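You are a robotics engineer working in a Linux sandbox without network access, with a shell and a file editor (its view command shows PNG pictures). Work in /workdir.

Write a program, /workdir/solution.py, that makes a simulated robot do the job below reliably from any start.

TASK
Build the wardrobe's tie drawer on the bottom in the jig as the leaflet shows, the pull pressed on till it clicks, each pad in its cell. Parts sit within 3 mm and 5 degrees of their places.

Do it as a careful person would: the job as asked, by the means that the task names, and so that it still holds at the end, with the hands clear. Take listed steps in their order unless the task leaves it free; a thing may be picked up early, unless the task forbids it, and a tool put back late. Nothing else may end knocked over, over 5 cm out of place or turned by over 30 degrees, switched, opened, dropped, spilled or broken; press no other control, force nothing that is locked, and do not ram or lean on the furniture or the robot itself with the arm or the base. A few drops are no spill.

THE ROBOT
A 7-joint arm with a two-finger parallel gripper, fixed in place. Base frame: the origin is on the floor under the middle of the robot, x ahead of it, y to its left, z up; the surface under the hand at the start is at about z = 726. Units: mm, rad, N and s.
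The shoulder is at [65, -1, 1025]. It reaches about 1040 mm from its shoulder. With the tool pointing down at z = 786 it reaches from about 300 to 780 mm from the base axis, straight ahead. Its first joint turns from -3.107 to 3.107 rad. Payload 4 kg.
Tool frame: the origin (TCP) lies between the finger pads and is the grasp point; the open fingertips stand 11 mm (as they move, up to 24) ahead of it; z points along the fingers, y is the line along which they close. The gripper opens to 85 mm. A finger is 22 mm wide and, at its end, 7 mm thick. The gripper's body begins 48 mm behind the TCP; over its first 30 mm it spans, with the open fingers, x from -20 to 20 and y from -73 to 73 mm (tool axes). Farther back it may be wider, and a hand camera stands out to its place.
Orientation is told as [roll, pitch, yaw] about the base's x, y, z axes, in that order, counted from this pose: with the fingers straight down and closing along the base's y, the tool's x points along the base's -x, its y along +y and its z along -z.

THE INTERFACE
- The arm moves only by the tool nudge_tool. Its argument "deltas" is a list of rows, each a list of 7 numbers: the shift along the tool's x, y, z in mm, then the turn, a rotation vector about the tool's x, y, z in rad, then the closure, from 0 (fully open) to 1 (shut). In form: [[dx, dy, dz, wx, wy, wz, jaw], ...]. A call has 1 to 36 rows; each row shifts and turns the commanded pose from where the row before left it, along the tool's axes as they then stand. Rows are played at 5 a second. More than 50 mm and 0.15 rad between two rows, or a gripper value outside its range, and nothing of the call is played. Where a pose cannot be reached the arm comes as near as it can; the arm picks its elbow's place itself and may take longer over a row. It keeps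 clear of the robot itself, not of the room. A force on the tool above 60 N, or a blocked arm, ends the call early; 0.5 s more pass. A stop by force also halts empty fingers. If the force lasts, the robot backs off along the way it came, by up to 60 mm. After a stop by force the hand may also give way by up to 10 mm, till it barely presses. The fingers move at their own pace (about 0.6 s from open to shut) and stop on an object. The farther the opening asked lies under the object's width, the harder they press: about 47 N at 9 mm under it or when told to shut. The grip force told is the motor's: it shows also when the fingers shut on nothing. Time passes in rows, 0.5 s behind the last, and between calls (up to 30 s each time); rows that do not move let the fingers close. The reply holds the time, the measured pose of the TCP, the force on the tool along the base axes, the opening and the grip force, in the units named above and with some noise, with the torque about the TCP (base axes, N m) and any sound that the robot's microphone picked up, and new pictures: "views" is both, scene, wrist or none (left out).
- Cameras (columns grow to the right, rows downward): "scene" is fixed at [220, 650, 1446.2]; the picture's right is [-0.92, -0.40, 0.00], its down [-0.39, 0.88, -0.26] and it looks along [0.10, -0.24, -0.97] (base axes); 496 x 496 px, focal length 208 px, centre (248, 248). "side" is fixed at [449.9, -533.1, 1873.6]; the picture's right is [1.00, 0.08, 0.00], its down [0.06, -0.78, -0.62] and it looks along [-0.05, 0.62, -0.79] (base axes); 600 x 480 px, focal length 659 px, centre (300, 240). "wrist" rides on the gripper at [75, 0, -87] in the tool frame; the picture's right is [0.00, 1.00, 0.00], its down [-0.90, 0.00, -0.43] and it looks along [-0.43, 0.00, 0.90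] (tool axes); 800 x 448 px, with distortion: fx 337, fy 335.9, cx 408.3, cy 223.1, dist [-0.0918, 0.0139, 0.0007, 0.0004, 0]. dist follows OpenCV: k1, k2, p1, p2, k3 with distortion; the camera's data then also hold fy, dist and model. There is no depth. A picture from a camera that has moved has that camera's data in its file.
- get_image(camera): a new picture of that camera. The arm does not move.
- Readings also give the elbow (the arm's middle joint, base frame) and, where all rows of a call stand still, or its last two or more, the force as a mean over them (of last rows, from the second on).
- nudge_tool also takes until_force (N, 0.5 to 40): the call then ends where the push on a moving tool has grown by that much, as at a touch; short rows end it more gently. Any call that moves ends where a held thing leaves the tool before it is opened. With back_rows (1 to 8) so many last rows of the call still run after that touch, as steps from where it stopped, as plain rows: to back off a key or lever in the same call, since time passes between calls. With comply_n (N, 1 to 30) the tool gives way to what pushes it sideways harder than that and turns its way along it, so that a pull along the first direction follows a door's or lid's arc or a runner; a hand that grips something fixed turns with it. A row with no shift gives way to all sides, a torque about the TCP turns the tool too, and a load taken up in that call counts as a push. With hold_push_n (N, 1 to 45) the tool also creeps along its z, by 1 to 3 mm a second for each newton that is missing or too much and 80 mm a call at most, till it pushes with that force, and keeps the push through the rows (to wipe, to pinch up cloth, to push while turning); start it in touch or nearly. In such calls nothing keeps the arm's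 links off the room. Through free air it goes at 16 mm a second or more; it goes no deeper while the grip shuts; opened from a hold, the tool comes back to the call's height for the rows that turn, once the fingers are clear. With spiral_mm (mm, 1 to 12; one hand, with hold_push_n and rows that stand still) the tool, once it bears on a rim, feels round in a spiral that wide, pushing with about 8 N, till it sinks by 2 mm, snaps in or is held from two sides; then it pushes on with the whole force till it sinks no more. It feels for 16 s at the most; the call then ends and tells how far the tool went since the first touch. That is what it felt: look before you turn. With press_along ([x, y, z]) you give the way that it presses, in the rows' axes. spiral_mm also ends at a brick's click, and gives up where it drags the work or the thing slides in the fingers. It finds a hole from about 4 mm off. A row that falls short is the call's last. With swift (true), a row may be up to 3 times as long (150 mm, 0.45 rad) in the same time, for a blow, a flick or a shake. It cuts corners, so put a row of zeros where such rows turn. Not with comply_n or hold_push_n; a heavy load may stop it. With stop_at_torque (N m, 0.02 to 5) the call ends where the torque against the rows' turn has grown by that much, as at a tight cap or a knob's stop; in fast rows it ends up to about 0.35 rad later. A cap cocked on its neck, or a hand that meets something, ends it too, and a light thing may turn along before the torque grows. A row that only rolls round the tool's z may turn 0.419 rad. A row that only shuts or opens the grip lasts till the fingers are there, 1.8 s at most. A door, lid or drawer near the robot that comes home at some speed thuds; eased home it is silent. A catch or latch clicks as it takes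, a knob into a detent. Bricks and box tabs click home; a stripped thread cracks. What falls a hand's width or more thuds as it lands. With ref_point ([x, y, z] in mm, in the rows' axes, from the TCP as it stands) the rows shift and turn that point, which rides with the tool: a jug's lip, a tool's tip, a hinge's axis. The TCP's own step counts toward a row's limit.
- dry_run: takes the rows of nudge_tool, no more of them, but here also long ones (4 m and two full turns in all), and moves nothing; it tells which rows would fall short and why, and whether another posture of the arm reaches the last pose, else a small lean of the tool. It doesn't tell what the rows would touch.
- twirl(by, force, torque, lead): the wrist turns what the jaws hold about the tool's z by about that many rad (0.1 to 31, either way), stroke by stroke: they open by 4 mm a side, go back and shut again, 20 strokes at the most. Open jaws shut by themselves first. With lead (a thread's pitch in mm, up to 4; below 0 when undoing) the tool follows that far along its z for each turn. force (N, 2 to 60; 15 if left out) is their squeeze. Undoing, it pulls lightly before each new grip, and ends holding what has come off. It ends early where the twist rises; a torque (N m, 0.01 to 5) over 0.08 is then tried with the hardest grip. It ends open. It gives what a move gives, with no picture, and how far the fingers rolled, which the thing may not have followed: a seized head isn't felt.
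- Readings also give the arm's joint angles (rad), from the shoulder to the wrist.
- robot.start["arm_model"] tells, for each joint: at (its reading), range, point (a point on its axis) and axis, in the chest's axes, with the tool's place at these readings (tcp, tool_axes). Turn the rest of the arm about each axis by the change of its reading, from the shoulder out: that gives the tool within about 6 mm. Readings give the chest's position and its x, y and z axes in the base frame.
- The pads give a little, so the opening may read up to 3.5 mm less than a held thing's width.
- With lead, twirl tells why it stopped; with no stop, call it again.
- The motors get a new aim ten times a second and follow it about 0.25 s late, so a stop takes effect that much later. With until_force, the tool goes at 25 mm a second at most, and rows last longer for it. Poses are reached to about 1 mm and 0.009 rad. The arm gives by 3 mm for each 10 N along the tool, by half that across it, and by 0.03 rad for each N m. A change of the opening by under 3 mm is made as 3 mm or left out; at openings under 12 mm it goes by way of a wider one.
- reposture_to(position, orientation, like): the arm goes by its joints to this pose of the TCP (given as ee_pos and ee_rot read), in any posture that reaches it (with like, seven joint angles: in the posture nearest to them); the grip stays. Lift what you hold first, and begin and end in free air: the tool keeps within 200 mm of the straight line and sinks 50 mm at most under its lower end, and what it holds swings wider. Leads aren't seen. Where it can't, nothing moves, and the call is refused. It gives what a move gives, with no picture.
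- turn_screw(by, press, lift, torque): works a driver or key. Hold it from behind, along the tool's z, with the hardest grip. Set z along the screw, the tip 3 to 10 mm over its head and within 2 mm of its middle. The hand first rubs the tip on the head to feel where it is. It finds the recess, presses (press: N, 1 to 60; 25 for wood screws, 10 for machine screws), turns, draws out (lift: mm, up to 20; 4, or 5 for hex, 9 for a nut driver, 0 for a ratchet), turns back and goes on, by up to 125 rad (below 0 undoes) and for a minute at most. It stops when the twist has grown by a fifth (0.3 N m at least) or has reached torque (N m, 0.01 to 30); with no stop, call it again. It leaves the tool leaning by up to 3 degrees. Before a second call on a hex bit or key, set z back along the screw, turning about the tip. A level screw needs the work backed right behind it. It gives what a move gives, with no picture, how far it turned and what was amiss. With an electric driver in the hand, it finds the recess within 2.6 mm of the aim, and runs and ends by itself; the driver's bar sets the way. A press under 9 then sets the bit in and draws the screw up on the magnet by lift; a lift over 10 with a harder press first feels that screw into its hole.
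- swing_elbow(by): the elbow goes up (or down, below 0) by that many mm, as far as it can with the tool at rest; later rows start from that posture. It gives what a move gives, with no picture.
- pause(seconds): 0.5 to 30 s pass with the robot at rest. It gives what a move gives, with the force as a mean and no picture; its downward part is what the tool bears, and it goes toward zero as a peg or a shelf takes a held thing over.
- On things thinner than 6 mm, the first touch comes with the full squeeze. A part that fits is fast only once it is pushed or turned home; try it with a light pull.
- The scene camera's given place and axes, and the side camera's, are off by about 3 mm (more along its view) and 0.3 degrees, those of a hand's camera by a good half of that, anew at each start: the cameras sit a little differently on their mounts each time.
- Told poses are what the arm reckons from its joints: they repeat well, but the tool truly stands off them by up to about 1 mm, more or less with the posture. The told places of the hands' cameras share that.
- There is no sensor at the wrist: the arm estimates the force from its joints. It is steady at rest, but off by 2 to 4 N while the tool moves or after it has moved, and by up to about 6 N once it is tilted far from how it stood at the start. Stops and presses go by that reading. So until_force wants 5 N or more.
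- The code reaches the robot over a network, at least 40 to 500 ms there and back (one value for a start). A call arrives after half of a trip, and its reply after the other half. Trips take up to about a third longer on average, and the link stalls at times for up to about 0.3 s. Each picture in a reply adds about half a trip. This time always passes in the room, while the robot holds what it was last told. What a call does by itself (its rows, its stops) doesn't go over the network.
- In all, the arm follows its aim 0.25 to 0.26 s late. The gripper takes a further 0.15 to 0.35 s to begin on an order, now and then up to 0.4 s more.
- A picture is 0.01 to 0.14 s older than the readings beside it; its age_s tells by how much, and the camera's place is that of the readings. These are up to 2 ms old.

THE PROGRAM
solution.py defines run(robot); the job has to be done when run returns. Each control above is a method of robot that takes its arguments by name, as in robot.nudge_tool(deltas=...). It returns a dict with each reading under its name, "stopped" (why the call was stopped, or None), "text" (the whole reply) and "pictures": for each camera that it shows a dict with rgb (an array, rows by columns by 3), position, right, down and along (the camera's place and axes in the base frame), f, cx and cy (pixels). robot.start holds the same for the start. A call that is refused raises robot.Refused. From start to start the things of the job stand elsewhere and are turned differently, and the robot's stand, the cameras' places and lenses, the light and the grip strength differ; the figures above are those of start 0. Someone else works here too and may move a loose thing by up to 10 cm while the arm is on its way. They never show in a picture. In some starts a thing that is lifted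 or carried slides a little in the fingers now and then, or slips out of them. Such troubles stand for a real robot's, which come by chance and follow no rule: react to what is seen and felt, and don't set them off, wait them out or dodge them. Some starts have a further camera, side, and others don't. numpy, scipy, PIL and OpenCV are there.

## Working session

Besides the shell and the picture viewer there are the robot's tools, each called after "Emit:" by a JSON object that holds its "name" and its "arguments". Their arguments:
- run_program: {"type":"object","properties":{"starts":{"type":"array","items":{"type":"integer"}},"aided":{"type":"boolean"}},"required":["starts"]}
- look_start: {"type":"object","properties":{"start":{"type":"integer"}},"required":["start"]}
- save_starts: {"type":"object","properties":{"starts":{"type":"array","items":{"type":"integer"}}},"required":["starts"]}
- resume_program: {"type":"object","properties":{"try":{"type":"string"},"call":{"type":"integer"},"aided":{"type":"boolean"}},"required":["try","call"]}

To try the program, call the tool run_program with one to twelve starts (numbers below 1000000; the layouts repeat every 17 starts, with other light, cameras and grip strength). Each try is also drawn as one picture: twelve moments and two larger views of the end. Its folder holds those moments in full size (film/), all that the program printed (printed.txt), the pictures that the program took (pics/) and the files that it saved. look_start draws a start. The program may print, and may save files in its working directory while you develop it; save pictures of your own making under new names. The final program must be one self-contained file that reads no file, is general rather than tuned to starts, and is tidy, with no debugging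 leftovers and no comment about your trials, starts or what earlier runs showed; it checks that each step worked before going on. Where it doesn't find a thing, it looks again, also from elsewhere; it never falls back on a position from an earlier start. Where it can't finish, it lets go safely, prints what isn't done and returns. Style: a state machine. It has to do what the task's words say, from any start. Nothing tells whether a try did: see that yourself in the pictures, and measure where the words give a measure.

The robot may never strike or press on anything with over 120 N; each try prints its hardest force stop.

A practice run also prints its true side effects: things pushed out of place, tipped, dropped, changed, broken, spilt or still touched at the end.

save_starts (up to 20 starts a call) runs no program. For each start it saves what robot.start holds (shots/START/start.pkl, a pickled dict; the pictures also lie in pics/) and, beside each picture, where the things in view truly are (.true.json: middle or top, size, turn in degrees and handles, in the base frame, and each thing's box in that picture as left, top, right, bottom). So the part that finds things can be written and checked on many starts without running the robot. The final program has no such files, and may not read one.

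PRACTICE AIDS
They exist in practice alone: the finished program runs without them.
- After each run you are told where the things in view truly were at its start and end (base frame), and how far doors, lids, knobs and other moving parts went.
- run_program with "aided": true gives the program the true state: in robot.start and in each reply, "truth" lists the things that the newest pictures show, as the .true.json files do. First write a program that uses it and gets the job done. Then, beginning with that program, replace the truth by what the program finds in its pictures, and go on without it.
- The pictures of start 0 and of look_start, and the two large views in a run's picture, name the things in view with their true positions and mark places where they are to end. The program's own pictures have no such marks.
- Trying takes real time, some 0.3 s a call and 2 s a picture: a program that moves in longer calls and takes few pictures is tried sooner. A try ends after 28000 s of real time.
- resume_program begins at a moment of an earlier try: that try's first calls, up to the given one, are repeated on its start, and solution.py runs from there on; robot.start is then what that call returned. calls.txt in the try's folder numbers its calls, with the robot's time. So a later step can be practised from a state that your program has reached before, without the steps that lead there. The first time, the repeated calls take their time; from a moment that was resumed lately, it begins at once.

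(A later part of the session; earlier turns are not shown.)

```bash
cd /workdir; cat src/c_jig.py src/c_parts.py | tail -c +28900; cat src/d_arm.py
```

```text
ce(-flat, flat, 11)
        upright = np.linspace(-1, 1, 5) * (self.size[2] / 2 - self.rounding)
        return silhouette(self.size, self.rounding, eye, (across, across, upright), BRIGHT)

    def masked(self, view):
        """The view with all that has the pad's colour in white, and the rest in black."""
        image = view.rgb.astype(np.float32) + 6
        greys = image[(np.ptp(image, axis=2) < 0.3 * image.max(2)) & (image.max(2) > 50)]
        grey = np.median(greys[warmth(greys) <= np.median(warmth(greys))], 0)
        red, green, blue = np.moveaxis(np.log(cv2.GaussianBlur(image, (3, 3), 0.6) / grey), -1, 0)
        strength = np.minimum(red - green - 0.55, blue - green + 0.45) if self.ribbed else blue - red - 0.25
        return view.painted(np.clip(50 + 500 * strength, 0, 100))

    def fit(self, view, guess, spread, reaches):
        return fit_frame([self.masked(view)], self.outline, guess, spread, reaches, bloom=0.7)

    def search(self, view):
        step, half = 2.0, 400
        centre = Frame([*view.camera.p[:2], BENCH + self.size[2] - self.rounding])
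        image, seen = self.masked(view).plan(centre, half, step)
        mask = cv2.morphologyEx((seen & (image[..., 0] > 50)).astype(np.uint8), cv2.MORPH_CLOSE, np.ones((3, 3)))
        depth = cv2.distanceTransform(mask, cv2.DIST_L2, 5) * step
        slope = [cv2.Sobel(cv2.GaussianBlur(mask.astype(np.float32), (0, 0), 1.5), -1, *d) for d in ((1, 0), (0, 1))]
        fourfold = np.hypot(*slope) * np.exp(4j * np.arctan2(slope[1], slope[0]))
        rows, columns = np.indices(mask.shape)
        found = []
        while depth.max() > 13 and len(found) < 8:
            row, column = np.unravel_index(np.argmax(depth), depth.shape)
            distance = np.hypot(rows - row, columns - column) * step
            near = (distance < 33) & (mask > 0)
            if depth.max() < 34:
                found.append(centre @ Frame.level(columns[near].mean() * step - half, rows[near].mean() * step - half,
                                                  self.rounding, np.angle(fourfold[distance < 38].sum()) / 4))
            depth[distance < max(40, 1.6 * depth.max())] = 0
        return found

    def locate(self, views, around, others):
        step, half = 4.0, 240
        masks, levels = [self.masked(view) for view in views], np.arange(BENCH - 8, 110, step)
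        points = np.array([grid(Frame([*around[:2], z]), half, step) for z in levels])
        seen = np.array([mask.shows(mask.camera.inverse(points)) for mask in masks])
        filled = np.array([mask.colours_at(points)[..., 0] > 30 for mask in masks])
        depth = distance_transform_edt(np.all(filled | ~seen, 0) & (seen.sum(0) > 1)) * step
        depth[(levels < BENCH + 12) | (levels > 90)] = 0
        placed = [other.pose(other.middle) for other in others if isinstance(other, Pad)]
        for middle in placed:
            depth[np.linalg.norm(points - middle, axis=-1) < 30] = 0
        found = []
        while depth.max() > 12 and len(found) < 4:
            centre = points[depth > depth.max() - 0.1][0]
            depth[np.linalg.norm((points - centre)[..., :2], axis=-1) < 38] = 0
            fits = [fit_frame(masks, self.outline, Frame(centre, spin(yaw) @ rotation([tilt, 0, 0])) @ Frame(-self.middle),
                              (6, 6, 6, 12, 12, 12), (12, 6, 3, 2), bloom=0.5)
                    for yaw, tilt in product(np.arange(0, 180, 30) * DEG, np.arange(0, 180, 45) * DEG)]
            pose, shares = max(fits, key=lambda fit: fit[1].sum() + 0.1 * abs(fit[0].R[2, 2]))
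            NOTE('located', fmt(pose), shares.round(2))
            if all(np.linalg.norm(pose(self.middle) - middle) > 28 for middle in placed):
                found.append((shares.mean(), pose if pose.R[2, 2] > 0 else self.flipped(pose)))
        return strongest(found, 0.4, 30)

    def in_place(self, view):
        """In the shade of its cell its upper rim shows by its hue; a ring pad's rolls show better still."""
        cover, (x, y) = self.masked(view).plan(self.home, 32, 1.0)[0], patch(32, 1.0, 0)
        if cover[(x < 15) & (y < 15)].mean() < 70 or cover[(x > 27) | (y > 28)].mean() > 3:
            return None
        mix = np.float32([100, -130, 30] if self.ribbed else [-50, -50, 100])
        hue = view.painted(np.log(cv2.GaussianBlur(view.rgb + np.float32(12), (0, 0), 0.7)) @ mix)
        rim = edges(np.add(rectangle(24.4, 24.4, self.rounding + 0.7), (0, 0, -self.rounding)), BRIGHT, 1.5)
        pose, shares = fit_frame([hue], lambda eye: rim, self.home, (3, 3, 10, 0, 0, 3), (12, 6, 3, 2), bloom=0.7)
        NOTE('HOME', self.name, fmt(self.home.inverse @ pose), shares.round(2))
        if shares.mean() < 0.4 or np.any(np.abs(pose.p - self.home.p) > (5, 6.5, 12)):
            return None
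        rolls = np.vstack([edges(np.add(rectangle(22.8, 6.6, 3), (0, y, -2.5)), RED, 1.5) for y in (-16, 0, 16)])
        view, outline, reaches = (view, rolls, (7, 4, 2)) if self.ribbed else (hue, rim, (12, 6, 3, 2))
        return fit_frame([view], lambda eye: outline, self.home, (3, 3, 0.1, 0, 0, 3), reaches, bloom=0.7)[0]

    def measure(self, view, guess):
        """A ring pad's x axis runs along its rolls."""
        pose = super().measure(view, guess)
        if pose and self.ribbed:
            face = cv2.GaussianBlur(view.plan(pose, 16, 1.0)[0][..., 0], (0, 0), 1)
            if np.abs(np.diff(face, axis=0)).sum() < np.abs(np.diff(face, axis=1)).sum():
                return pose @ Frame(R=spin(np.pi / 2))
        return pose


def strongest(found, least, apart):
    """The best few of (score, placement), each some way from the better ones."""
    kept = []
    for score, pose in sorted(found, key=lambda item: -item[0]):
        if score > least and all(np.linalg.norm(pose.p[:2] - other.p[:2]) > apart for other in kept):
            NOTE('candidate', round(float(score), 2), fmt(pose))
            kept.append(pose)
    return kept[:4]


def kit():
    """The parts in the leaflet's order, with their places in the drawer: x, y, top, yaw."""
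    side = dict(size=(179, 12, 48), entry=(7, 2), joint=70, grooves=[(-31, 7), (31, 7)], grip_at=18, tail=6.5,
                trestle=(179, 30, -1))
    wall = dict(entry=(48, 40), joint=120, grooves=[(-120, 9.5), (-58.5, 7), (0, 7), (58.5, 7), (120, 9.5)])
    long = dict(size=(235, 6, 36), entry=(48, 40), joint=117, notches=[(-58.5, 9), (0, 9), (58.5, 9)])
    short = dict(size=(187, 6, 36), entry=(60, 40), joint=93, slits=[(-31, 7), (31, 7)], grip_at=13)
    return [
        Panel("left side", home=(-120, 0, 48, -90), rack=(-205, -90), **side),
        Panel("right side", home=(120, 0, 48, 90), rack=(-255, 90), **side),
        Panel("front", (276, 12, 60), home=(0, -96, 60, 0), rack=(-355, -90), recess=45.5, trestle=(331, 30, 1), **wall),
        Panel("back", (276, 12, 48), home=(0, 96, 48, 180), rack=(-305, -90), **wall),
        Panel("near long divider", home=(0, -31, 36, 0), rack=(195, 90), **long),
        Panel("far long divider", home=(0, 31, 36, 0), rack=(225, 90), **long),
        Panel("left short divider", home=(-58.5, 0, 36, 90), rack=(255, 90), **short),
        Panel("middle short divider", home=(0, 0, 36, 90), rack=(285, 90), **short),
        Panel("right short divider", home=(58.5, 0, 36, 90), rack=(315, 90), **short),
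        Pull("pull", (90, 34, 11), (0, -104.8, 60, 0)),
        Pad("left watch cushion", (-87.75, -62), ribbed=False),
        Pad("middle watch cushion", (-29.25, -62), ribbed=False),
        Pad("right watch cushion", (29.25, -62), ribbed=False),
        Pad("near ring pad", (87.75, 0), ribbed=True),
        Pad("far ring pad", (87.75, 62), ribbed=True),
    ]


# ---------------------------------------------------------------- the arm

STIFFNESS = 2.5     # N for each mm that the tool is held back along its z
EASY_RADIUS = 510.0


class Trouble(Exception):
    """A step did not work out; the message says how."""


class Linkage:
    """The arm's kinematics, to tell what it reaches and to choose a plain elbow-up posture."""

    def __init__(self, start):
        model = start["arm_model"]
        self.chest = Frame(start["chest position"], np.array(start["chest axes"]).T)
        self.rest, self.limits = np.array(model["at"]), np.array(model["range"])
        self.points, self.axes = np.array(model["point"]), np.array(model["axis"], float)
        self.axes /= np.linalg.norm(self.axes, axis=1, keepdims=True)
        self.tool = Frame(model["tcp"], np.array(model["tool_axes"]).T)

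    def forward(self, joints):
        link, points, axes = self.chest, [], []
        for point, axis, R in zip(self.points, self.axes,
                                  rotation(self.axes * (joints - self.rest)[:, None])):
            points.append(link(point))
            axes.append(link.R @ axis)
            link = link @ Frame(point - R @ point, R)
        tool = link @ self.tool
        return tool, np.hstack([np.cross(axes, tool.p - points) / 300, axes]).T

    def posture(self, goal):
        """Joint angles that put the tool at goal (base frame) with some margin, or None."""
        bearing = np.arctan2(goal.p[1], goal.p[0] - self.points[0, 0])
        joints = np.array([bearing, 0.6, 0, 1.5, 0, 1.0, wrap(yaw_and_lean(goal.R)[0] - bearing - np.pi)])
        free = [0, 1, 3, 4, 5, 6]
        for _ in range(25):
            tool, slope = self.forward(joints)
            miss = np.r_[(goal.p - tool.p) / 300, Rotation.from_matrix(goal.R @ tool.R.T).as_rotvec()]
            if np.abs(miss).max() < 1e-3:
                clear = np.all(np.abs(joints - self.limits.mean(1)) < np.ptp(self.limits, axis=1) / 2 - 0.08)
                return joints if clear and joints[3] > 0.33 and joints[5] > 0.2 else None
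            slope = slope[:, free]
            joints[free] += np.clip(np.linalg.solve(slope.T @ slope + 1e-4 * np.eye(6), slope.T @ miss), -0.4, 0.4)
        return None


class Arm:
    """Moves the hand to poses in the work frame, and takes pictures."""

    def __init__(self, robot):
        self.robot, self.reply = robot, robot.start
        self.linkage = Linkage(robot.start)
        self.work = Frame()
        self.aim, self.gap = self.tool, self.opening
        self.clicked = False
        picture = robot.start["pictures"]["wrist"]
        u, _, vt = np.linalg.svd(np.array([picture[axis] for axis in ("right", "down", "along")]).T)
        self.eye = Frame(CAMERA_IN_TOOL, self.tool.R.T @ u @ vt)

    @property
    def tool(self):
        R = Rotation.from_euler("xyz", self.reply["ee_rot"]).as_matrix() @ FINGERS_DOWN
        return self.work.inverse @ Frame(self.reply["ee_pos"], R)

    @property
    def opening(self):
        return self.reply["opening"]

    @property
    def give(self):
        """How far the tool is held up from its aim (mm), and tipped about its closing line (degrees)."""
        return np.array([self.tool.p[2] - self.aim.p[2], (self.aim.inverse @ self.tool).R[2, 0] / DEG])

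    @property
    def wound(self):
        """Whether the upper arm has twisted so far that the first joint may run into its end."""
        return abs(self.reply["joint angles"][2]) > 1.3

    def caught(self, free):
        """Whether the arm gives more than it did in free air; this tells of a touch finer than its force."""
        NOTE('GIVE', (self.give - free).round(2))
        return bool(np.any(np.abs(self.give - free) > (1.5, 0.28)))

    def work_in(self, frame):
        """From now on poses are told in frame."""
        self.aim = frame.inverse @ self.aim
        self.work = self.work @ frame

    def reaches(self, *goals):
        return all(self.linkage.posture(self.work @ goal) is not None for goal in goals)

    def easy_yaw(self, p):
        """The yaw that leaves the last joint in the middle of its range at p."""
        towards = self.work.inverse(self.linkage.points[0]) - p
        return np.arctan2(towards[1], towards[0])

    def strain(self, tool):
        """How awkward a pose is for the wrist."""
        yaw, lean = yaw_and_lean(tool.R)
        return wrap(yaw - self.easy_yaw(tool.p)) ** 2 + 20 * np.linalg.norm(lean) + 100 * abs(tool.R[2, 1])

    def path(self, start, goal, stride):
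        """Poses from start to goal that turn the way round that the last joint allows."""
        (yaw0, lean0), (yaw1, lean1) = yaw_and_lean(start.R), yaw_and_lean(goal.R)
        easy0, easy1 = self.easy_yaw(start.p), self.easy_yaw(goal.p)
        turn = wrap(yaw1 - easy1) + wrap(easy1 - easy0) - wrap(yaw0 - easy0)
        if abs(wrap(turn)) < 0.3:
            turn = wrap(turn)
        count = int(0.999 + max(np.linalg.norm(goal.p - start.p) / stride,
                                (abs(turn) + np.linalg.norm(lean1 - lean0)) / 0.14))
        return [tool_frame(start.p + t * (goal.p - start.p), yaw0 + t * turn, lean0 + t * (lean1 - lean0))
                for t in np.linspace(0, 1, count + 1)]

    def detour(self, start, goal):
        """A waypoint amid the arm's range, if the straight way leads out of that range."""
        poses = self.path(start, goal, 45)
        if self.reaches(*poses[1:-1]):
            return []
        middle = poses[len(poses) // 2]
        radius = np.linalg.norm((self.work(middle.p) - self.linkage.points[0])[:2])
        return [Frame(middle.p + heading(self.easy_yaw(middle.p)) * (radius - EASY_RADIUS), middle.R)]

    def move(self, *goals, gap=None, stride=45, halt=2, rest=0, picture=False, **options):
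        """Goes through the goals, halting briefly at each; tells whether nothing stopped it."""
        self.gap = self.gap if gap is None else gap
        still, rows = [[0] * 6], []
        for goal in goals:
            poses = self.path(self.aim, goal, stride)
            steps = [before.inverse @ after for before, after in zip(poses, poses[1:])]
            leg = [[*step.p, *Rotation.from_matrix(step.R).as_rotvec()] for step in steps]
            rows += (still * halt if rows and leg else []) + leg
            self.aim = goal
        jaw = float(np.clip(1 - self.gap / 85, 0, 1))
        rows = [[*map(float, row), jaw] for row in rows + still * rest or still]
        while rows:
            call, rows = rows[:36], rows[36:]
            views = "wrist" if picture and not rows else "none"
            self.reply = self.robot.nudge_tool(deltas=call, views=views, **options)
            LOG('move', self, options)
            self.clicked |= any(sound in str(self.reply.get("heard")) for sound in ("snap", "click"))
            if self.reply["stopped"]:
                self.aim = self.tool
                return False
        return True

    def go(self, *goals, **options):
        """A move through free air, which has to arrive."""
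        for _ in range(3):
            if not self.move(*goals, **options):
                raise Trouble(f"the hand was stopped on its way ({self.reply['stopped']})")
            off = self.aim.inverse @ self.tool
            if np.linalg.norm(off.p) < 3 and Rotation.from_matrix(off.R).magnitude() < DEG:
                return
            goals, self.aim = [self.aim], self.tool
            if np.linalg.norm(self.reply["wrist_force"]) > 12:
                raise Trouble("the hand met something on its way")
        raise Trouble("the hand did not reach its place")

    def look(self, *goals, **options):
        self.go(*goals, rest=1, picture=True, **options)
        return self.view()

    def view(self):
        """The picture that came with the last move."""
        LOG('view', self, None)
        return View(self.reply["pictures"]["wrist"], self.tool, self.eye, self.opening)

    def settle(self, goal, point):
        """Brings a point that rides with the tool over its place at goal. The arm passes over
        very small steps, so it backs off and comes in again until its readings are close."""
        for attempt in range(2, 12):
            miss = (self.tool(point) - goal(point)) * [1, 1, 0]
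            turn = wrap(self.tool.yaw - goal.yaw)
            shifts, turns = np.linalg.norm(miss) > 0.25 + attempt / 50, abs(turn) > (0.07 + attempt / 150) * DEG
            if not (shifts or turns):
                return
            aim = Frame(self.aim.p - shifts * miss / attempt, spin(-turn * turns / attempt) @ self.aim.R)
            self.move(Frame(aim.p + shifts * np.array([2.5, 2.5, 0]), spin(turns * 1.6 * DEG) @ aim.R), aim)

    def wiggle(self, radius, sink):
        """Goes once round a small level circle and back to its middle, that much lower."""
        middle = raised(self.aim, -sink)
        circle = [Frame(middle.p + radius * heading(middle.yaw + angle), middle.R) for angle in np.arange(10) * np.pi / 4]
        self.move(*circle, middle, halt=0, rest=1)

    def lower(self, z, force, stride=8):
        """Goes straight down to z or to a touch; tells whether it got there."""
        goal = at_height(self.aim, z)
        if self.move(goal, stride=stride, until_force=force):
            return True
        self.aim = at_height(goal, self.tool.p[2])
        return False

    def press(self, force):
        """Pushes straight down with about that force and eases off; returns how far the tool sank."""
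        start = self.tool.p[2]
        self.move(at_height(self.aim, start - force / STIFFNESS), stride=4, rest=2)
        sunk = start - self.tool.p[2]
        self.move(at_height(self.aim, start - sunk), stride=8)
        return sunk

    def grip(self, gap):
        self.move(gap=gap, rest=1)

    def reposture(self, goal):
        target = self.work @ goal
        turn = Rotation.from_matrix(target.R @ FINGERS_DOWN).as_euler("xyz")
        self.reply = self.robot.reposture_to(position=target.p.tolist(), orientation=turn.tolist(),
                                             like=self.linkage.posture(target).tolist())
        self.aim = goal


def viewpoint(eye, yaw, tilt=0.0):
    """The tool pose with the camera at eye; at a tilt of 25 degrees it looks straight down."""
    R = tool_frame(eye, yaw, heading(yaw + np.pi / 2) * tilt).R
    return Frame(np.array(eye, float) - R @ CAMERA_IN_TOOL, R)
```

```bash
cd /workdir; sed -n 1,330p src/e_job.py
```

```text
# ---------------------------------------------------------------- the job

CLEARANCE = 84.0    # things are carried this high, over the drawer and the racks
AISLE = 130.0       # up to this y the hand is clear of the leaflets however it is turned
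PATIENCE = 10       # so many troubles with one part end the job
TIME_LIMIT = 2400.0
NUDGE = 1.6         # a pad that lies farther than this from the middle of its cell is drawn there
LOOKOUTS = [(480, 200), (480, -150), (250, 450), (200, -450)]       # base frame
SURVEY = [(-200, 150), (120, 190), (380, 220), (430, -30), (200, -120), (-250, -100), (-450, 60)]
CALIBRATION = [((-140, 30, 190), 0), ((-160, -30, 240), 0), ((-40, 110, 170), -90), ((40, 130, 230), -90),
               ((140, 30, 190), 180), ((160, -30, 240), 180)]
PECKS = [(0, 0, 0), (0, 0.8, -0.8), (0, -0.8, 0.8), (1.5, 0, 0), (-1.5, 0, 0), (0, 1.5, 1.5), (0, -1.5, -1.5)]


class Job:
    """The state machine: each state is a method that returns the next one."""

    def __init__(self, robot):
        self.arm = Arm(robot)
        self.todo, self.built = kit(), []
        self.grip = None        # the tool in the axes of the part, as chosen
        self.held = None        # the part in the tool's axes, while it is held
        self.seen = None        # the same, as the last picture in the fingers had it
        self.width = 0.0        # how wide it is where it is held
        self.upright = True     # whether it can be put back from that grip
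        self.target = None      # where the held part is to go
        self.room = None        # what stands around the part that is to be picked
        self.suspects = []      # places where the part may lie fallen
        self.misses = []        # tool poses in which the fallen part was not got
        self.felt = False       # whether the fingertips have felt the part at home
        self.survey = SURVEY
        self.troubles = self.pecks = self.nudges = 0

    def run(self):
        state = self.find_jig
        while state:
            exhausted = self.troubles >= PATIENCE or self.arm.reply["clock"] > TIME_LIMIT
            if exhausted and state in (self.approach, self.search, self.find_fallen, self.salvage):
                state = self.finish
            NOTE('##', state.__name__, self.todo and self.part.name)
            try:
                if self.arm.wound and state in (self.approach, self.salvage, self.put_back, self.set_down):
                    self.unwind()
                state = state()
            except (Trouble, self.arm.robot.Refused) as trouble:
                print(f"{self.part.name if self.todo else 'drawer'}: {trouble}")
                NOTE('TROUBLE', trouble)
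                self.troubles += 1
                state = self.recover if self.todo and self.troubles < PATIENCE + 3 else None
        print("Not done: " + ", ".join(part.name for part in self.todo) if self.todo else "The drawer is built.")

    # ------------------------------------------------------------ helpers

    @property
    def part(self):
        return self.todo[0]

    def others(self):
        """The other parts whose places are known."""
        own = self.part.pose.p if self.part.pose else np.inf
        return self.built + [part for part in self.todo[1:] if part.pose and np.linalg.norm(part.pose.p - own) > 8]

    def blocks(self):
        return [part.block for part in self.others()]

    def passing(self, tool, held):
        """The tool raised, if need be, so that it and what it holds pass over the work."""
        points = np.vstack([hand_points(self.arm.gap)] + ([held(self.part.corners)] if held else []))
        return raised(tool, max(0, CLEARANCE - tool(points)[:, 2].min()))

    def route(self, goal):
        """Waypoints to goal that lead over the work and keep out of the leaflets."""
        start, end = (self.passing(pose, self.held) for pose in (self.arm.aim, goal))
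        off = start.inverse @ end
        if np.linalg.norm((goal.p - start.p)[:2]) < 15 and Rotation.from_matrix(off.R).magnitude() < 0.2:
            return [goal]
        aisle = [Frame((pose.p[0], min(pose.p[1], AISLE), pose.p[2]), pose.R) for pose in (start, end)]
        return [start, aisle[0], *self.arm.detour(*aisle), aisle[1], end, goal]

    def look_at(self, point, distance, aside=(0, 0)):
        """A picture from as nearly above the point as the arm and the leaflets allow, or None."""
        yaw = self.arm.easy_yaw(point)
        point = point + spin(yaw) @ [*aside, 0]
        for tilt in np.array([25, 15, 35, 5, 45, -5, 55]) * DEG:
            slant = tilt - 25 * DEG
            tool = viewpoint(point + distance * (UP * np.cos(slant) + heading(yaw) * np.sin(slant)), yaw, tilt)
            if self.arm.reaches(tool) and Room([]).overlap(tool, 85, 0).max() < -20:
                return self.arm.look(*self.route(tool), gap=85)
        return None

    def unwind(self):
        """Brings the arm back to its plain posture, high over the drawer."""
        arm, point = self.arm, np.array([0, -20, 330])
        arm.move(self.passing(arm.aim, self.held), stride=6)
        arm.move(at_height(arm.aim, point[2]))
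        NOTE('UNWIND', arm.reply['joint angles'])
        arm.reposture(tool_frame(point, arm.easy_yaw(point)))

    def overview(self):
        return self.look_at(np.array([0, -30, 0]), 280)

    def landing(self, held):
        """The handiest way to put the part home as it is held: its cost, placement and fall."""
        part, room, ways = self.part, Room([part.block for part in self.built]), [(np.inf, None, 0)]
        for home in part.alike(part.home):
            tool = home @ held.inverse
            fall = max(0, room.overlap(tool, part.size[1] + 6, 1).max() + 2) if isinstance(part, Pad) else 0
            if self.arm.reaches(tool, self.passing(tool, held)):
                ways.append((fall / 4 + self.arm.strain(tool), home, fall))
        return min(ways, key=lambda way: way[0])

    def taking(self):
        """The best way to take the fallen part, with its cost."""
        arm, ways = self.arm, []
        for take in self.part.takes():
            way_in = [take.tool.moved([0, 0, -back, 0, 0, 0]) for back in (0, 8, 25, 60)]
            stations = [(tool, take.gap) for tool in way_in] + [(take.tool, take.width)]
            crowding = max(self.room.overlap(tool, gap, 1).max() for tool, gap in stations)
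            missed = sum(np.linalg.norm(take.tool((0, 0, -40)) - tool((0, 0, -40))) < 14 for tool in self.misses)
            ways.append((3 * max(0, crowding) + arm.strain(take.tool) / 12 + 8 * missed - take.merit, take, way_in[-1]))
        best = np.inf, None
        for cost, take, above in sorted(ways, key=lambda way: way[0]):
            if cost < best[0] and arm.reaches(take.tool, above, raised(take.tool, 90)):
                cost += 0 if take.upright else self.laying(take.held, take.gap)[0]
                best = min(best, (cost, take), key=lambda way: way[0])
        return best

    def laying(self, held, gap):
        """The handiest way to lay down a part that is held as it fell: its cost and the tool's pose.
        It is best laid crosswise to the arm, which can then lean to either of its ends."""
        ways = []
        for tool, cost in self.part.layings(held):
            cost += 3 * max(0, self.room.overlap(tool, gap, 0).max() - 2) + self.arm.strain(tool) / 10
            ways.append((cost + 2 * abs(heading(self.arm.easy_yaw(tool.p)) @ (tool @ held).R[:, 0]), tool))
        reached = (way for way in sorted(ways, key=lambda way: way[0]) if self.arm.reaches(way[1], raised(way[1], 90)))
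        return next(reached, (np.inf, None))

    def fitted(self, home):
        """Home, shifted as the parts that it joins are shifted from theirs."""
        shifts = np.zeros((2, 3))
        for shift, point in zip(shifts, home([(-self.part.joint, 0, 0), (self.part.joint, 0, 0)])):
            for mate in self.built:
                if mate.block.covers(point, 3):
                    shift += home.R.T @ (mate.pose(mate.home.inverse(point)) - point)
        NOTE('mates', shifts.round(2).tolist())
        return self.offset(home, shifts[:, 0].mean(), *(shifts[:, 1] - self.part.outward))

    def offset(self, pose, along, first, second):
        """Pose shifted lengthwise, and sideways at the part's first and second joint."""
        return pose @ Frame.level(along, (first + second) / 2, 0, (second - first) / (2 * self.part.joint))

    def holding(self):
        return self.arm.reply["grasp_force"] > 2 and -4 < self.arm.opening - self.width < 2.5

    def let_go(self, gap):
        if self.held is not None:
            self.part.bearing, self.held = (self.arm.tool @ self.held).R[:, 0], None
        self.arm.grip(gap)
        self.arm.go(self.arm.aim.moved([0, 0, -30, 0, 0, 0]), stride=15)

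    def study_grip(self, view, rest):
        """Measures how the part sits in the fingers while it still rests on the ground."""
        part = self.part
        fit, shares = part.fit(view, rest, (1, 0.5, 0.1, 0, 0, 0.3), (5, 3, 2))
        NOTE('gripped', fmt(rest.inverse @ fit), shares.round(2))
        rest = fit if shares.min() > 0.5 else rest
        if isinstance(part, Pull) and part.channel_side(view, rest) < 0:
            about = Frame(R=spin(np.pi))
            rest, part.pose, self.grip = rest @ about, part.pose @ about, about @ self.grip
        unroll = [0, 0, 0, -(self.grip @ view.tool.inverse @ rest).R[2, 1], 0, 0]
        self.held, self.seen = (view.tool.inverse @ pose.moved(unroll) for pose in (rest, part.follow(view, rest) or rest))

    def watch(self, view):
        """Follows the part if it has slid in the fingers; gripped in its middle, it slides straight down."""
        part, before = self.part, view.tool @ self.seen
        now = part.follow(view, before)
        change = before.inverse @ (now or before)
        if abs(change.p[2]) > 1.8 or abs(change.R[2, 0]) > 1.3 * DEG:
            if not part.grip_at and abs(change.R[2, 0]) < 1.3 * DEG:
                change = Frame(change.p * UP)
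            NOTE('SLID', fmt(change))
            self.held, self.seen = self.held @ change, self.seen @ change
        off = self.grip @ self.held
        if now is None or abs(off.R[2, 0]) > 8 * DEG or off.p[2] < min(-6, 8 - part.depth):
            raise Trouble("it has slid too far in the fingers")

    def carry(self, tool, **options):
        self.arm.go(*self.route(tool), rest=1, **options)
        if not self.holding():
            raise Trouble("it slipped out of the fingers")

    def touch_top(self, point, yaw, above=16):
        """Feels down with the shut fingertips on to a point, with the hand leaning if it has to."""
        for lean in np.radians((0, 15, 30, 38, 44, 50)):
            R = tool_frame(point, yaw, heading(self.arm.easy_yaw(point) + np.pi / 2) * lean).R
            tool = Frame(point - R[:, 2] * fingertip(0) + UP * 11 * np.sin(lean), R)
            if self.arm.reaches(tool, self.passing(tool, None)):
                self.arm.go(*self.route(raised(tool, above)), gap=0, rest=2)
                self.arm.lower(tool.p[2] - 5, 6, stride=4)
                return
        raise Trouble("it cannot be reached")

    def drag(self, point, shift, yaw, turn=0.0):
        """Draws a thing along by the fingertips on its top."""
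        self.touch_top(point, yaw, max(16, 70 - point[2]))
        down = raised(self.arm.aim, -3)
        self.arm.move(down, Frame(down.p + shift, spin(turn) @ down.R), stride=3, rest=1)
        self.arm.go(raised(self.arm.aim, 30), stride=8)

    def try_again(self, why):
        """Lifts the part out of its joints for another go."""
        self.arm.go(self.passing(self.arm.aim, self.held), stride=6)
        self.pecks += 1
        if self.pecks % len(PECKS) == 0:
            self.troubles += 2
            raise Trouble(why)
        return self.check_grip

    # ------------------------------------------------------------ states: finding things

    def find_jig(self):
        arm = self.arm
        arm.go(at_height(arm.aim, max(arm.aim.p[2], 1090)), gap=85)
        for x, y in LOOKOUTS:
            arm.reposture(viewpoint((x, y, 1170), np.arctan2(y, x) + np.pi, 15 * DEG))
            jig = find_jig(arm.look())
            if jig:
                arm.work_in(jig)
                return self.calibrate
        print("The jig is nowhere to be seen.")
        return None

    def calibrate(self):
        arm = self.arm
        poses = [viewpoint(eye, yaw * DEG) for eye, yaw in CALIBRATION]
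        jig, eye, share = calibrate([arm.look(pose) for pose in poses if arm.reaches(pose)] + [self.overview()], arm.eye)
        NOTE('jig', fmt(arm.work @ jig), fmt(arm.eye.inverse @ eye), share)
        if share < 0.6:
            print("The jig cannot be measured.")
            return None
        arm.work_in(jig)
        arm.eye = eye
        return self.next_part

    def next_part(self):
        if not self.todo:
            return self.finish
        self.troubles = self.pecks = self.nudges = 0
        self.room, self.suspects, self.misses, self.felt = Room(self.blocks()), [], [], False
        return self.approach if self.part.pose else self.search

    def search(self):
        """Looks where the part was last seen, then round the bench from where the last search ended."""
        part, suspects = self.part, [self.part.pose.p] if self.part.pose else []
        for spot in [tuple(place[:2]) for place in suspects] + self.survey:
            if spot in self.survey:
                self.survey = [*self.survey[self.survey.index(spot):], *self.survey[:self.survey.index(spot)]]
            view = self.look_at(np.array([*spot, BENCH]), 290)
            guesses = [guess for guess in part.search(view) if np.isfinite(ground(guess.p))] if view else []
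            for guess in sorted(guesses, key=lambda guess: np.linalg.norm(guess.p[:2] - spot)):
                close = self.look_at(guess.p, 240)
                for again in part.search(close) if close else []:
                    if np.linalg.norm(again.p - guess.p) < 60:
                        pose = part.measure(close, part.grounded(close, again))
                        if pose:
                            part.pose = pose
                            self.room = Room(self.blocks(), close, part.block)
                            return self.approach
                        if all(np.linalg.norm((again.p - place)[:2]) > 100 for place in suspects):
                            suspects.append(again.p)
        self.suspects = [np.zeros(3), *suspects]
        self.troubles += 2
        raise Trouble("it does not stand anywhere")

    def find_fallen(self):
        """Looks from several sides at a place where the part may have fallen."""
        part, spot = self.part, np.array([*self.suspects.pop(0)[:2], 0.0])
        views = [self.look_at(spot, 300, aside) for aside in ((20, 0), (75, -100), (75, 100), (-50, 0))]
        views = [view for view in views if view]
        NOTE('FALLEN', spot.round())
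        poses = part.locate(views, spot, self.others()) if len(views) > 2 else []
        for twin in self.todo * (isinstance(part, Pad) and len(views) > 0):
            sunk = [pose for pose in poses if np.all(np.abs(pose(part.middle) - twin.home(part.middle)) < (14, 14, 24))]
            if twin.size == part.size and (sunk or twin.in_place(views[0])):
                self.todo.insert(0, self.todo.pop(self.todo.index(twin)))
                self.target, twin.pose, self.suspects = twin.home, [*sunk, twin.home][0], []
                self.room = Room(self.blocks())
                return self.level_pad
        if not poses:
            return self.find_fallen if self.suspects else self.search
        pose = min(poses, key=lambda pose: np.linalg.norm((pose.p - spot)[:2]) + 500 * part.stands(pose))
        self.suspects = []
        part.pose = part.grounded(views[0], pose) if part.stands(pose) else pose
        self.room = Room(self.blocks())
        return self.approach if part.stands(pose) else self.salvage

    # ------------------------------------------------------------ states: picking

    def approach(self):
        """Brings the open hand over the part, for the best grip, and looks whether it is still there."""
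        arm, part, ways = self.arm, self.part, []
        for grip in part.grips():
            tool = part.pose @ grip
            if arm.reaches(tool, self.passing(tool, grip.inverse), raised(tool, 60)):
                crowding = max(self.room.overlap(Frame(tool.p + shift, tool.R), part.gap, 1).max()
                               for shift in ((0, 0, 0), (0, 0, 60), (0, -40, 60)))
                ways.append((3 * max(0, crowding) + arm.strain(tool) + self.landing(grip.inverse)[0], grip))
        cost, grip = min(ways, key=lambda way: way[0], default=(np.inf, None))
        NOTE('grips', sorted(round(float(way[0]), 1) for way in ways)[:5], fmt(part.pose))
        if np.isinf(cost):
            return self.draw_nearer
        tool = part.pose @ grip
        pose = part.measure(arm.look(*self.route(raised(tool, 60)), gap=part.gap), part.pose)
        if pose is None:
            self.troubles += 1
            return self.find_fallen if self.suspects else self.search
        self.suspects = []
        turn = round(wrap(part.pose.yaw - pose.yaw) / (np.pi / 2)) * np.pi / 2
        part.pose, self.grip = pose, Frame(R=spin(turn)) @ grip
        part.store = part.store if isinstance(part, Panel) else pose
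        return self.grasp

    def draw_nearer(self):
        """Draws a low part that lies too far off for a good grip towards the robot."""
        part, yaw = self.part, self.arm.easy_yaw(self.part.pose.p)
        if isinstance(part, Panel):
            raise Trouble("it cannot be reached")
        self.troubles += 1
        self.drag(part.pose.p, 40 * heading(yaw), yaw)
        return self.search
```

```bash
cd /workdir; sed -n 330,621p src/e_job.py; cat src/z_dev.py; cat mkres.py
```

```text
        return self.search

    def grasp(self):
        arm, part = self.arm, self.part
        tool = part.pose @ self.grip
        arm.go(raised(tool, part.depth + 8), stride=20)
        if not arm.lower(tool.p[2], 10) and arm.tool.p[2] > tool.p[2] + 3:
            raise Trouble("the fingers met something")
        self.width, self.upright = part.size[1], True
        arm.grip(0)
        arm.move(rest=1, picture=not isinstance(part, Pad))
        if not self.holding():
            raise Trouble("the fingers did not get it")
        rest = arm.tool @ self.grip.inverse
        rest = Frame.level(*rest.p[:2], part.pose.p[2], rest.yaw)
        rest = rest @ Frame(rest.inverse(part.pose.p) * np.abs(rest.R.T @ arm.tool.R[:, 0]).round() * [1, 1, 0])
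        self.held = arm.tool.inverse @ rest
        if not isinstance(part, Pad):
            self.study_grip(arm.view(), rest)
        NOTE('held', fmt(self.grip @ self.held))
        arm.go(raised(arm.aim, 24), stride=8)
        return self.lay_pad if isinstance(part, Pad) else self.check_grip

    # ------------------------------------------------------------ states: building

    def check_grip(self):
        """Holds the part over the felt, against which it shows well, and measures how it sits."""
        arm, part = self.arm, self.part
        home = self.landing(self.held)[1]
        if home is None:
            raise Trouble("it cannot be put home from this grip")
        self.target = self.fitted(home)
        tool = self.passing(home @ self.grip, self.held)
        tool.p[:2] += 25 * heading(yaw_and_lean(tool.R)[0])[:2] - home.p[:2] / 4
        self.carry(tool, picture=True)
        view = arm.view()
        self.watch(view)
        fit, shares = part.fit(view, view.tool @ self.held, (0.1, 0.5, 0, 0, 0, 0.3), (3, 2))
        NOTE('checked', fmt((view.tool @ self.held).inverse @ fit), shares.round(2), fmt(self.grip @ self.held))
        if shares[1] > 0.5:
            self.held = view.tool.inverse @ fit
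        arm.go(self.passing(self.target @ self.held.inverse, self.held))
        return self.enter

    def enter(self):
        """Feels the part into its joints. Where it catches it is wiggled, or else lifted for another go."""
        arm, part = self.arm, self.part
        tool = self.offset(self.target, *PECK(self)) @ self.held.inverse
        over = raised(tool, part.entry[0] + 6)
        arm.clicked = False
        arm.go(raised(over, min(18, arm.aim.p[2] - over.p[2])), stride=15)
        if not arm.lower(over.p[2], 9):
            return self.try_again("it meets the work too early")
        arm.settle(over, self.held(part.foot))
        NOTE('lined', fmt(self.target.inverse @ arm.tool @ self.held @ Frame(part.foot)))
        free, wiggles = arm.give, [1.6, 2.4, 2.0]
        for _ in range(20):
            if arm.aim.p[2] < tool.p[2] + part.entry[1] + 1:
                break
            arm.move(raised(arm.aim, -2))
            while arm.caught(free):
                NOTE('CAUGHT', round(arm.aim.p[2] - tool.p[2], 1), (arm.give - free).round(2))
                if not wiggles:
                    return self.try_again("it does not enter its joints")
                arm.wiggle(wiggles.pop(0), 1.2 if abs(arm.give[0] - free[0]) < 2.5 else 0)
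        if not self.holding():
            raise Trouble("it slipped out of the fingers")
        return self.press_pull if isinstance(part, Pull) else self.seat

    def seat(self):
        """Pushes the panel down until a firm push takes it no further."""
        arm, part = self.arm, self.part
        home = (self.target @ self.held.inverse).p[2]
        arm.lower(home, 15, stride=5)
        for _ in range(6):
            if arm.press(28) < 1 or arm.tool.p[2] < home - 2:
                break
        proud = arm.tool.p[2] - home
        NOTE('SEATED', fmt(self.target.inverse @ arm.tool @ self.held))
        if proud > min(part.entry[0] / 2, 10):
            return self.try_again("it does not go home")
        self.let_go(part.gap)
        return self.push_home if abs(proud) > 1.3 else self.inspect

    def push_home(self):
        """Presses on the panel's top near both ends with the fingertips, and feels how high it stands."""
        arm, part = self.arm, self.part
        for force in (30, 45):
            proud = []
            for point in self.target([(-0.72 * part.joint, 0, 0), (0.72 * part.joint, 0, 0)]):
                easy = arm.easy_yaw(point)
                self.touch_top(point, easy + wrap(self.target.yaw + np.pi / 2 - easy, np.pi))
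                arm.press(force)
                proud.append(arm.tool.p[2] - fingertip(0) - point[2])
                arm.go(raised(arm.aim, 20), stride=15)
            NOTE('PROUD', np.round(proud, 2))
            self.felt = np.abs(proud).max() < 1.6
            if self.felt:
                return self.inspect
        part.pose = raised(self.target, np.mean(proud))
        raise Trouble("it does not sit at its height")

    def press_pull(self):
        """Presses the pull till it clicks: in the grip, then harder with the fingertips on its top."""
        arm, part = self.arm, self.part
        arm.lower((self.target @ self.held.inverse).p[2], 8, stride=3)
        arm.press(24)
        NOTE('SEATED', fmt(self.target.inverse @ arm.tool @ self.held), arm.clicked)
        self.let_go(part.gap)
        if not arm.clicked:
            self.touch_top(self.target((0, part.CHANNEL, 0)), yaw_and_lean(arm.aim.R)[0])
            for force in (30, 42, 52, 58):
                if not arm.clicked:
                    arm.press(force)
            part.pose = at_height(self.target, arm.tool.p[2] - fingertip(0))
            arm.go(raised(arm.aim, 30), stride=15)
        if not arm.clicked:
            raise Trouble("it does not click")
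        self.felt = True
        return self.inspect

    def lay_pad(self):
        """Lowers the pad into its cell as far as the fingers clear the walls, and lets it go."""
        arm, part = self.arm, self.part
        _, self.target, fall = self.landing(self.held)
        if self.target is None:
            raise Trouble("it cannot be put home from this grip")
        tool = self.target @ self.held.inverse
        self.carry(raised(tool, 72))
        arm.settle(raised(tool, 72), self.held(part.middle))
        arm.lower(tool.p[2] + fall, 7, stride=5)
        NOTE('fall', round(fall, 1), fmt(self.target.inverse @ arm.tool @ self.held))
        if arm.tool.p[2] > tool.p[2] + fall + 3 or not self.holding():
            self.suspects = [self.target.p]
            raise Trouble("it does not enter its cell")
        self.let_go(part.size[1] + 5)
        return self.inspect

    def inspect(self):
        """Looks whether the part sits in its place, and notes how."""
        part = self.part
        view = self.look_at(part.home.p, 185) if isinstance(part, Pad) else self.overview()
        part.home = min(part.alike(part.home), key=lambda home: abs(wrap(home.yaw - self.target.yaw)))
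        for wall in self.built[:4] * (len(self.built) < 6):
            wall.pose = wall.in_place(view) or wall.home
        part.pose = part.in_place(view) or (part.home if self.felt else None)
        if part.pose is None and isinstance(part, Panel):
            return self.push_home
        if part.pose is None:
            self.suspects = [part.home.p]
            raise Trouble("it is not seen in its place")
        NOTE('SITS', (part.pose.p - part.home.p).round(2), round(wrap(part.pose.yaw - part.home.yaw) / DEG, 1))
        off = part.home.inverse @ part.pose
        if isinstance(part, Pad) and (np.linalg.norm(off.p[:2]) > NUDGE or abs(off.yaw) > 3 * DEG) and self.nudges < 4:
            return self.nudge_pad
        self.built.append(self.todo.pop(0))
        return self.next_part

    def nudge_pad(self):
        """Draws the pad to the middle of its cell with the fingertips on its top."""
        arm, part = self.arm, self.part
        self.nudges += 1
        shift = (part.home.p - part.pose.p) * [1, 1, 0]
        easy = arm.easy_yaw(part.pose.p)
        self.drag(part.pose.p - 6 * unit(shift), 1.1 * shift, easy + wrap(-easy, np.pi), wrap(part.home.yaw - part.pose.yaw))
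        return self.inspect

    # ------------------------------------------------------------ states: setting things right

    def recover(self):
        """Decides how to go on after a trouble."""
        arm, part = self.arm, self.part
        arm.move(rest=1)
        fell_back = False
        if self.held is not None and self.holding():
            if self.troubles < PATIENCE + 2:
                return self.put_back if self.upright else self.set_down
        elif self.held is not None:
            NOTE('DROP', fmt(arm.tool @ self.held))
            place = (arm.tool @ self.held).p
            fell_back = not self.suspects and part.pose.tilt < DEG and np.linalg.norm((part.pose.p - place)[:2]) < 40
            self.suspects = [place]
        self.let_go(max(arm.gap, arm.opening + 6))
        if self.suspects and not fell_back:
            return self.find_fallen
        return self.approach if part.pose else self.search

    def put_back(self):
        """Stands the held part where it came from, to grip it afresh."""
        arm, part = self.arm, self.part
        arm.go(self.passing(arm.aim, self.held), stride=6)
        stores = [part.store, part.store @ Frame(R=spin(np.pi))]
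        part.pose = min(stores, key=lambda store: arm.strain(store @ self.held.inverse))
        tool = part.pose @ self.held.inverse
        arm.go(*self.route(raised(tool, 40)))
        for radius in (2, 3.5, 0):
            arm.lower(tool.p[2] - 8, 8, stride=5)
            arm.press(12)
            if not radius or arm.tool.p[2] < tool.p[2] + 4 or not isinstance(part, Panel):
                break
            arm.wiggle(radius, 2)
        self.let_go(part.gap)
        if self.suspects:
            return self.find_fallen
        self.suspects = [part.pose.p]
        return self.approach

    def level_pad(self):
        """Feels the top of a pad that fell into a cell. If it is wedged there it is rolled flat."""
        arm, part, pose = self.arm, self.part, self.part.pose
        top = np.array([*pose(part.middle)[:2], part.home.p[2]])
        easy = arm.easy_yaw(top)
        yaw = easy + wrap(-easy, np.pi)
        self.touch_top(top, yaw, 36)
        proud = arm.tool.p[2] - fingertip(0) - top[2]
        NOTE('LEVEL', round(proud, 1), fmt(pose))
        arm.go(raised(arm.aim, 30), stride=8)
        if abs(proud) < 4:
            return self.inspect
        if proud > 0 and (pose.tilt > 75 * DEG or self.troubles > PATIENCE / 2):
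            return self.salvage
        self.suspects, self.troubles = [top], self.troubles + 1
        if proud > 0:
            facing = heading(np.arctan2(pose.R[1, 2], pose.R[0, 2]))
            way = facing * np.copysign(1, facing @ (part.home.p - top) - 8 * np.cos(pose.tilt))
            self.drag(top + proud * UP - 7 * way, 25 * way, yaw)
        return self.find_fallen

    def salvage(self):
        """Takes a fallen part as it lies."""
        arm, part = self.arm, self.part
        self.suspects = [part.pose.p]
        cost, take = self.taking()
        if cost > 15 + 15 * self.nudges:
            return self.draw_clear
        NOTE('SALVAGE', round(cost, 1), take.width, round(take.gap), fmt(part.pose), fmt(take.tool), take.held.p.round())
        self.width, self.upright, self.misses = take.width, take.upright, [*self.misses, take.tool]
        arm.go(*self.route(take.tool.moved([0, 0, -60, 0, 0, 0])), gap=take.gap)
        thin = take.depth < 11 and not take.upright and not isinstance(part, Pad)       # then it feels for the ground
        if not arm.move(take.tool.moved([0, 0, 7 * thin, 0, 0, 0]), stride=6, until_force=7):
            advance = fingertip(take.width) - fingertip(take.gap)
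            arm.move(*(arm.aim.moved([0, 0, -back, 0, 0, 0]) for back in (advance + 6, advance + 0.3)))
        arm.grip(0)
        if arm.opening < (25 if isinstance(part, Pad) else take.width - 4):
            arm.grip(take.gap)
            raise Trouble("the fingers did not get it")
        self.held = Frame(arm.tool.inverse(take.tool.p) * [1, 0, 1]) @ take.held
        arm.move(raised(arm.aim, 36), stride=4)
        if isinstance(part, Pad):
            self.width = max(arm.opening, 25)
        self.carry(self.passing(arm.aim, self.held), stride=12)
        self.suspects, self.misses, self.nudges = [], [], 0
        return self.put_back if take.upright else self.set_down

    def draw_clear(self):
        """Draws a fallen part away from what is in the fingers' way."""
        part, pose, ways = self.part, self.part.pose, []
        body = np.array(list(product(np.linspace(-0.5, 0.5, 41), (-0.5, 0, 0.5), (0, -0.5, -1)))) * part.size
        for shift in (22 * heading(pose.yaw + k * np.pi / 4) for k in range(8)):
            part.pose = Frame(pose.p + shift, pose.R)
            points = np.vstack([pose(body) + share * shift for share in (0.5, 1)])
            blocked = max(0, (self.room.heights(points, 0) - points[:, 2]).max() - 3)
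            ways.append((min(self.taking()[0], 200) + 5 * blocked, shift))
        part.pose, shift = pose, min(ways, key=lambda way: way[0])[1]
        NOTE('CLEAR', [round(float(way[0])) for way in ways], shift.round())
        self.nudges, self.troubles = self.nudges + 1, self.troubles + 1
        easy = self.arm.easy_yaw(pose.p)
        self.drag(pose(part.middle) + UP * part.extent(UP), shift, easy + wrap(pose.yaw + np.pi / 2 - easy, np.pi))
        return self.find_fallen

    def set_down(self):
        """Lays the part down where it can be taken in a better way."""
        arm, part = self.arm, self.part
        tool = self.laying(self.held, self.width + 16)[1]
        if tool is None:
            raise Trouble("it cannot be laid down from this grip")
        self.carry(raised(tool, 25))
        arm.lower(tool.p[2] - 8, 7, stride=5)
        self.suspects, part.pose = [(tool @ self.held)(part.middle)], None
        self.let_go(self.width + 16)
        self.troubles += 1
        return self.find_fallen

    def finish(self):
        """Takes the hand clear of the work and looks whether the light walls and dividers still stand."""
        view = self.overview()
        self.todo += [part for part in self.built if isinstance(part, Panel) and not (part.dark or part.in_place(view))]
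        return None


def run(robot):
    Job(robot).run()


import pickle, os, traceback
VIEWS, NOTES = [], []
RNG = np.random.default_rng(int.from_bytes(os.urandom(4), 'little'))
DEV = dict(dict(rough=0, drop={}, stop=(), resume=None, padoff=0, until=None, after=False, late=False), **DEV)
ROUGH = RNG.random() < DEV['rough']
FIRST = {}
def PECK(job):
    p = np.array(PECKS[job.pecks % len(PECKS)], float)
    if ROUGH and job.part.name not in FIRST:
        FIRST[job.part.name] = 1
        k = RNG.integers(3); a = RNG.uniform(.7, 2.0) * RNG.choice([-1, 1])
        p = np.array([[a, 0, 0], [0, a, a], [0, a, 0] if RNG.random() < .5 else [0, 0, a]][k])
    NOTE('PECK', job.pecks, p.round(2))
    return p
def fmt(f):
    return '(%.2f %.2f %.2f | %.2f %.2f %.2f)' % (*f.p, *(Rotation.from_matrix(f.R).as_rotvec() / DEG))
def LOG(what, arm, extra):
    r = arm.reply
    if what == 'view':
        VIEWS.append(dict(pic={k: v for k, v in r['pictures']['wrist'].items() if k != 'rgb'}, opening=r['opening'], work=(arm.work.p, arm.work.R), eye=(arm.eye.p, arm.eye.R), tool=(arm.tool.p, arm.tool.R), clock=r['clock'], truth=r.get('truth'),
                          others=JOB[0].todo and [(p.name, p.pose.p, p.pose.R) for p in JOB[0].others()], start=START))
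        NOTE('  view', len(VIEWS) - 1)
    else:
        t = arm.tool; y, l = yaw_and_lean(t.R)
        NOTE('  t=%.1f' % r['clock'], t.p.round(1), 'yaw %.1f' % (y / DEG), (l / DEG).round(1), 'off', (t.p - arm.aim.p).round(1), 'F', (arm.work.R.T @ r['wrist_force']).round(0), 'M', (arm.work.R.T @ r['torque']).round(2), 'op', r['opening'], r['grasp_force'], 'J', np.round(r['joint angles'][:3], 1), extra or '', (r['stopped'] or '')[:60],
             *[k + ':' + str(r[k]) for k in r if k not in ('clock', 'ee_pos', 'ee_rot', 'wrist_force', 'torque', 'opening', 'grasp_force', 'joint angles', 'elbow', 'chest position', 'chest axes', 'stopped', 'text', 'pictures', 'truth', 'mean force', "joints allow a turn about the tool's z of")])
def NOTE(*a):
    NOTES.append(' '.join(map(str, a)))
class Stop(Exception): pass
class Proxy:
    """Practice only: lets go of the part in mid-carry, to see what the recovery makes of it."""
    def __init__(s, robot):
        s.robot, s.start, s.Refused, s.reposture_to, s.done, s.calls = robot, robot.start, robot.Refused, robot.reposture_to, set(), 0
        s.one = RNG.choice(DEV['drop']['one']) if 'one' in DEV['drop'] else None
    def nudge_tool(s, deltas, **k):
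        job = JOB[0]; state = [n for n in NOTES[-40:] if n.startswith('##')][-1:] 
        s.calls += 1
        if s.calls > 4000: raise Stop('calls')
        if job.todo and job.held is not None and state and state[0].split()[1] in ('check_grip', 'lay_pad') and job.part.name not in s.done:
            s.done.add(job.part.name)
            if s.one == len(job.built) or RNG.random() < DEV['drop'].get(type(job.part).__name__, 0):
                n = int(RNG.integers(1, max(2, len(deltas) - 2))); jaw = 1 - (job.width + 8) / 85
                if DEV['late'] and isinstance(job.part, Pad): n = max(1, len(deltas) - int(RNG.integers(4, 8)))
                NOTE('FORCED', job.part.name, n, len(deltas))
                deltas = [d if i < n else [*d[:6], jaw] for i, d in enumerate(deltas)][:n + 3]
                s.robot.nudge_tool(deltas=deltas, views='none')
                r = dict(s.robot.nudge_tool(deltas=[[0] * 6 + [1.0]] * 2, views='none')); r['stopped'] = 'forced: the held thing left the tool'
                return r
        return s.robot.nudge_tool(deltas=deltas, **k)
JOB, START = [], {}
_find_fallen, _landing, _next_part = Job.find_fallen, Job.landing, Job.next_part
def find_fallen(self):
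    nxt = _find_fallen(self)
    if type(self.part).__name__ in DEV['stop'] and nxt != self.approach: raise Stop('fallen')
    return nxt
def landing(self, held):
    c, home, fall = _landing(self, held)
    if home and DEV['padoff'] and isinstance(self.part, Pad):
        home = Frame(home.p + [0, FIRST.setdefault('off' + self.part.name, RNG.choice([-1, 1]) * DEV['padoff']), 0], home.R)
    return c, home, fall
def next_part(self):
    if DEV['until'] and len(self.built) >= DEV['until']: raise Stop('until')
    if DEV['after'] and any(n.startswith('FORCED') for n in NOTES): raise Stop('after')
    return _next_part(self)
Job.find_fallen, Job.landing, Job.next_part = find_fallen, landing, next_part
def run(robot):
    np.set_printoptions(suppress=True, linewidth=200)
    NOTE('ROUGH', ROUGH)
    try:
        proxy = Proxy(robot); R = DEV['resume']
        if R:
            NOTE(list(robot.start))
            proxy.start = {**R['start'], **robot.start, 'pictures': {'wrist': dict(right=[1, 0, 0], down=[0, 1, 0], along=[0, 0, 1])}}
        START.update({k: proxy.start[k] for k in ('arm_model', 'chest position', 'chest axes')})
        job = Job(proxy); JOB.append(job)
        if R:
            job.arm.work_in(Frame(*R['work'])); job.arm.eye = Frame(*R['eye'])
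            job.built, job.todo = job.todo[:R['n']], job.todo[R['n']:]
            for p in job.built: p.pose = p.home
            job.find_jig = job.next_part
        job.run()
    except Stop as e:
        NOTE('STOP', e); print('stop', e)
    except Exception:
        NOTE(traceback.format_exc()); print(traceback.format_exc()[-600:])
    finally:
        pickle.dump(VIEWS, open('views.pkl', 'wb'))
        open('notes.txt', 'w').write('\n'.join(NOTES) + '\n')
# usage: mkres.py TRY N "extra dev options" : builds solution.py to resume just before part N; prints the call number
import sys,pickle,re,subprocess,numpy as np
t,n=sys.argv[1],int(sys.argv[2]); M=pickle.load(open(f'runs/{t}/views.pkl','rb'))[-1]
st=M.get('start') or pickle.load(open(f"shots/{t.split('start')[1]}/start.pkl",'rb'))
L=open(f'runs/{t}/notes.txt').read().split('\n'); i=[k for k,l in enumerate(L) if l.startswith('## next_part')][n]
clock=float(re.search(r't=([\d.]+)',[l for l in L[:i] if l.startswith('  t=')][-1]).group(1))
C=[l.split() for l in open(f'runs/{t}/calls.txt') if l[0].isdigit()]; call=min(C,key=lambda c:abs(float(c[1])-clock))
R=dict(n=n,work=[a.tolist() for a in M['work']],eye=[a.tolist() for a in M['eye']],start={k:st[k] for k in('arm_model','chest position','chest axes')})
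subprocess.run(['./mk.sh',f'resume={R!r}, {sys.argv[3]}']); print(t,clock,call)
```

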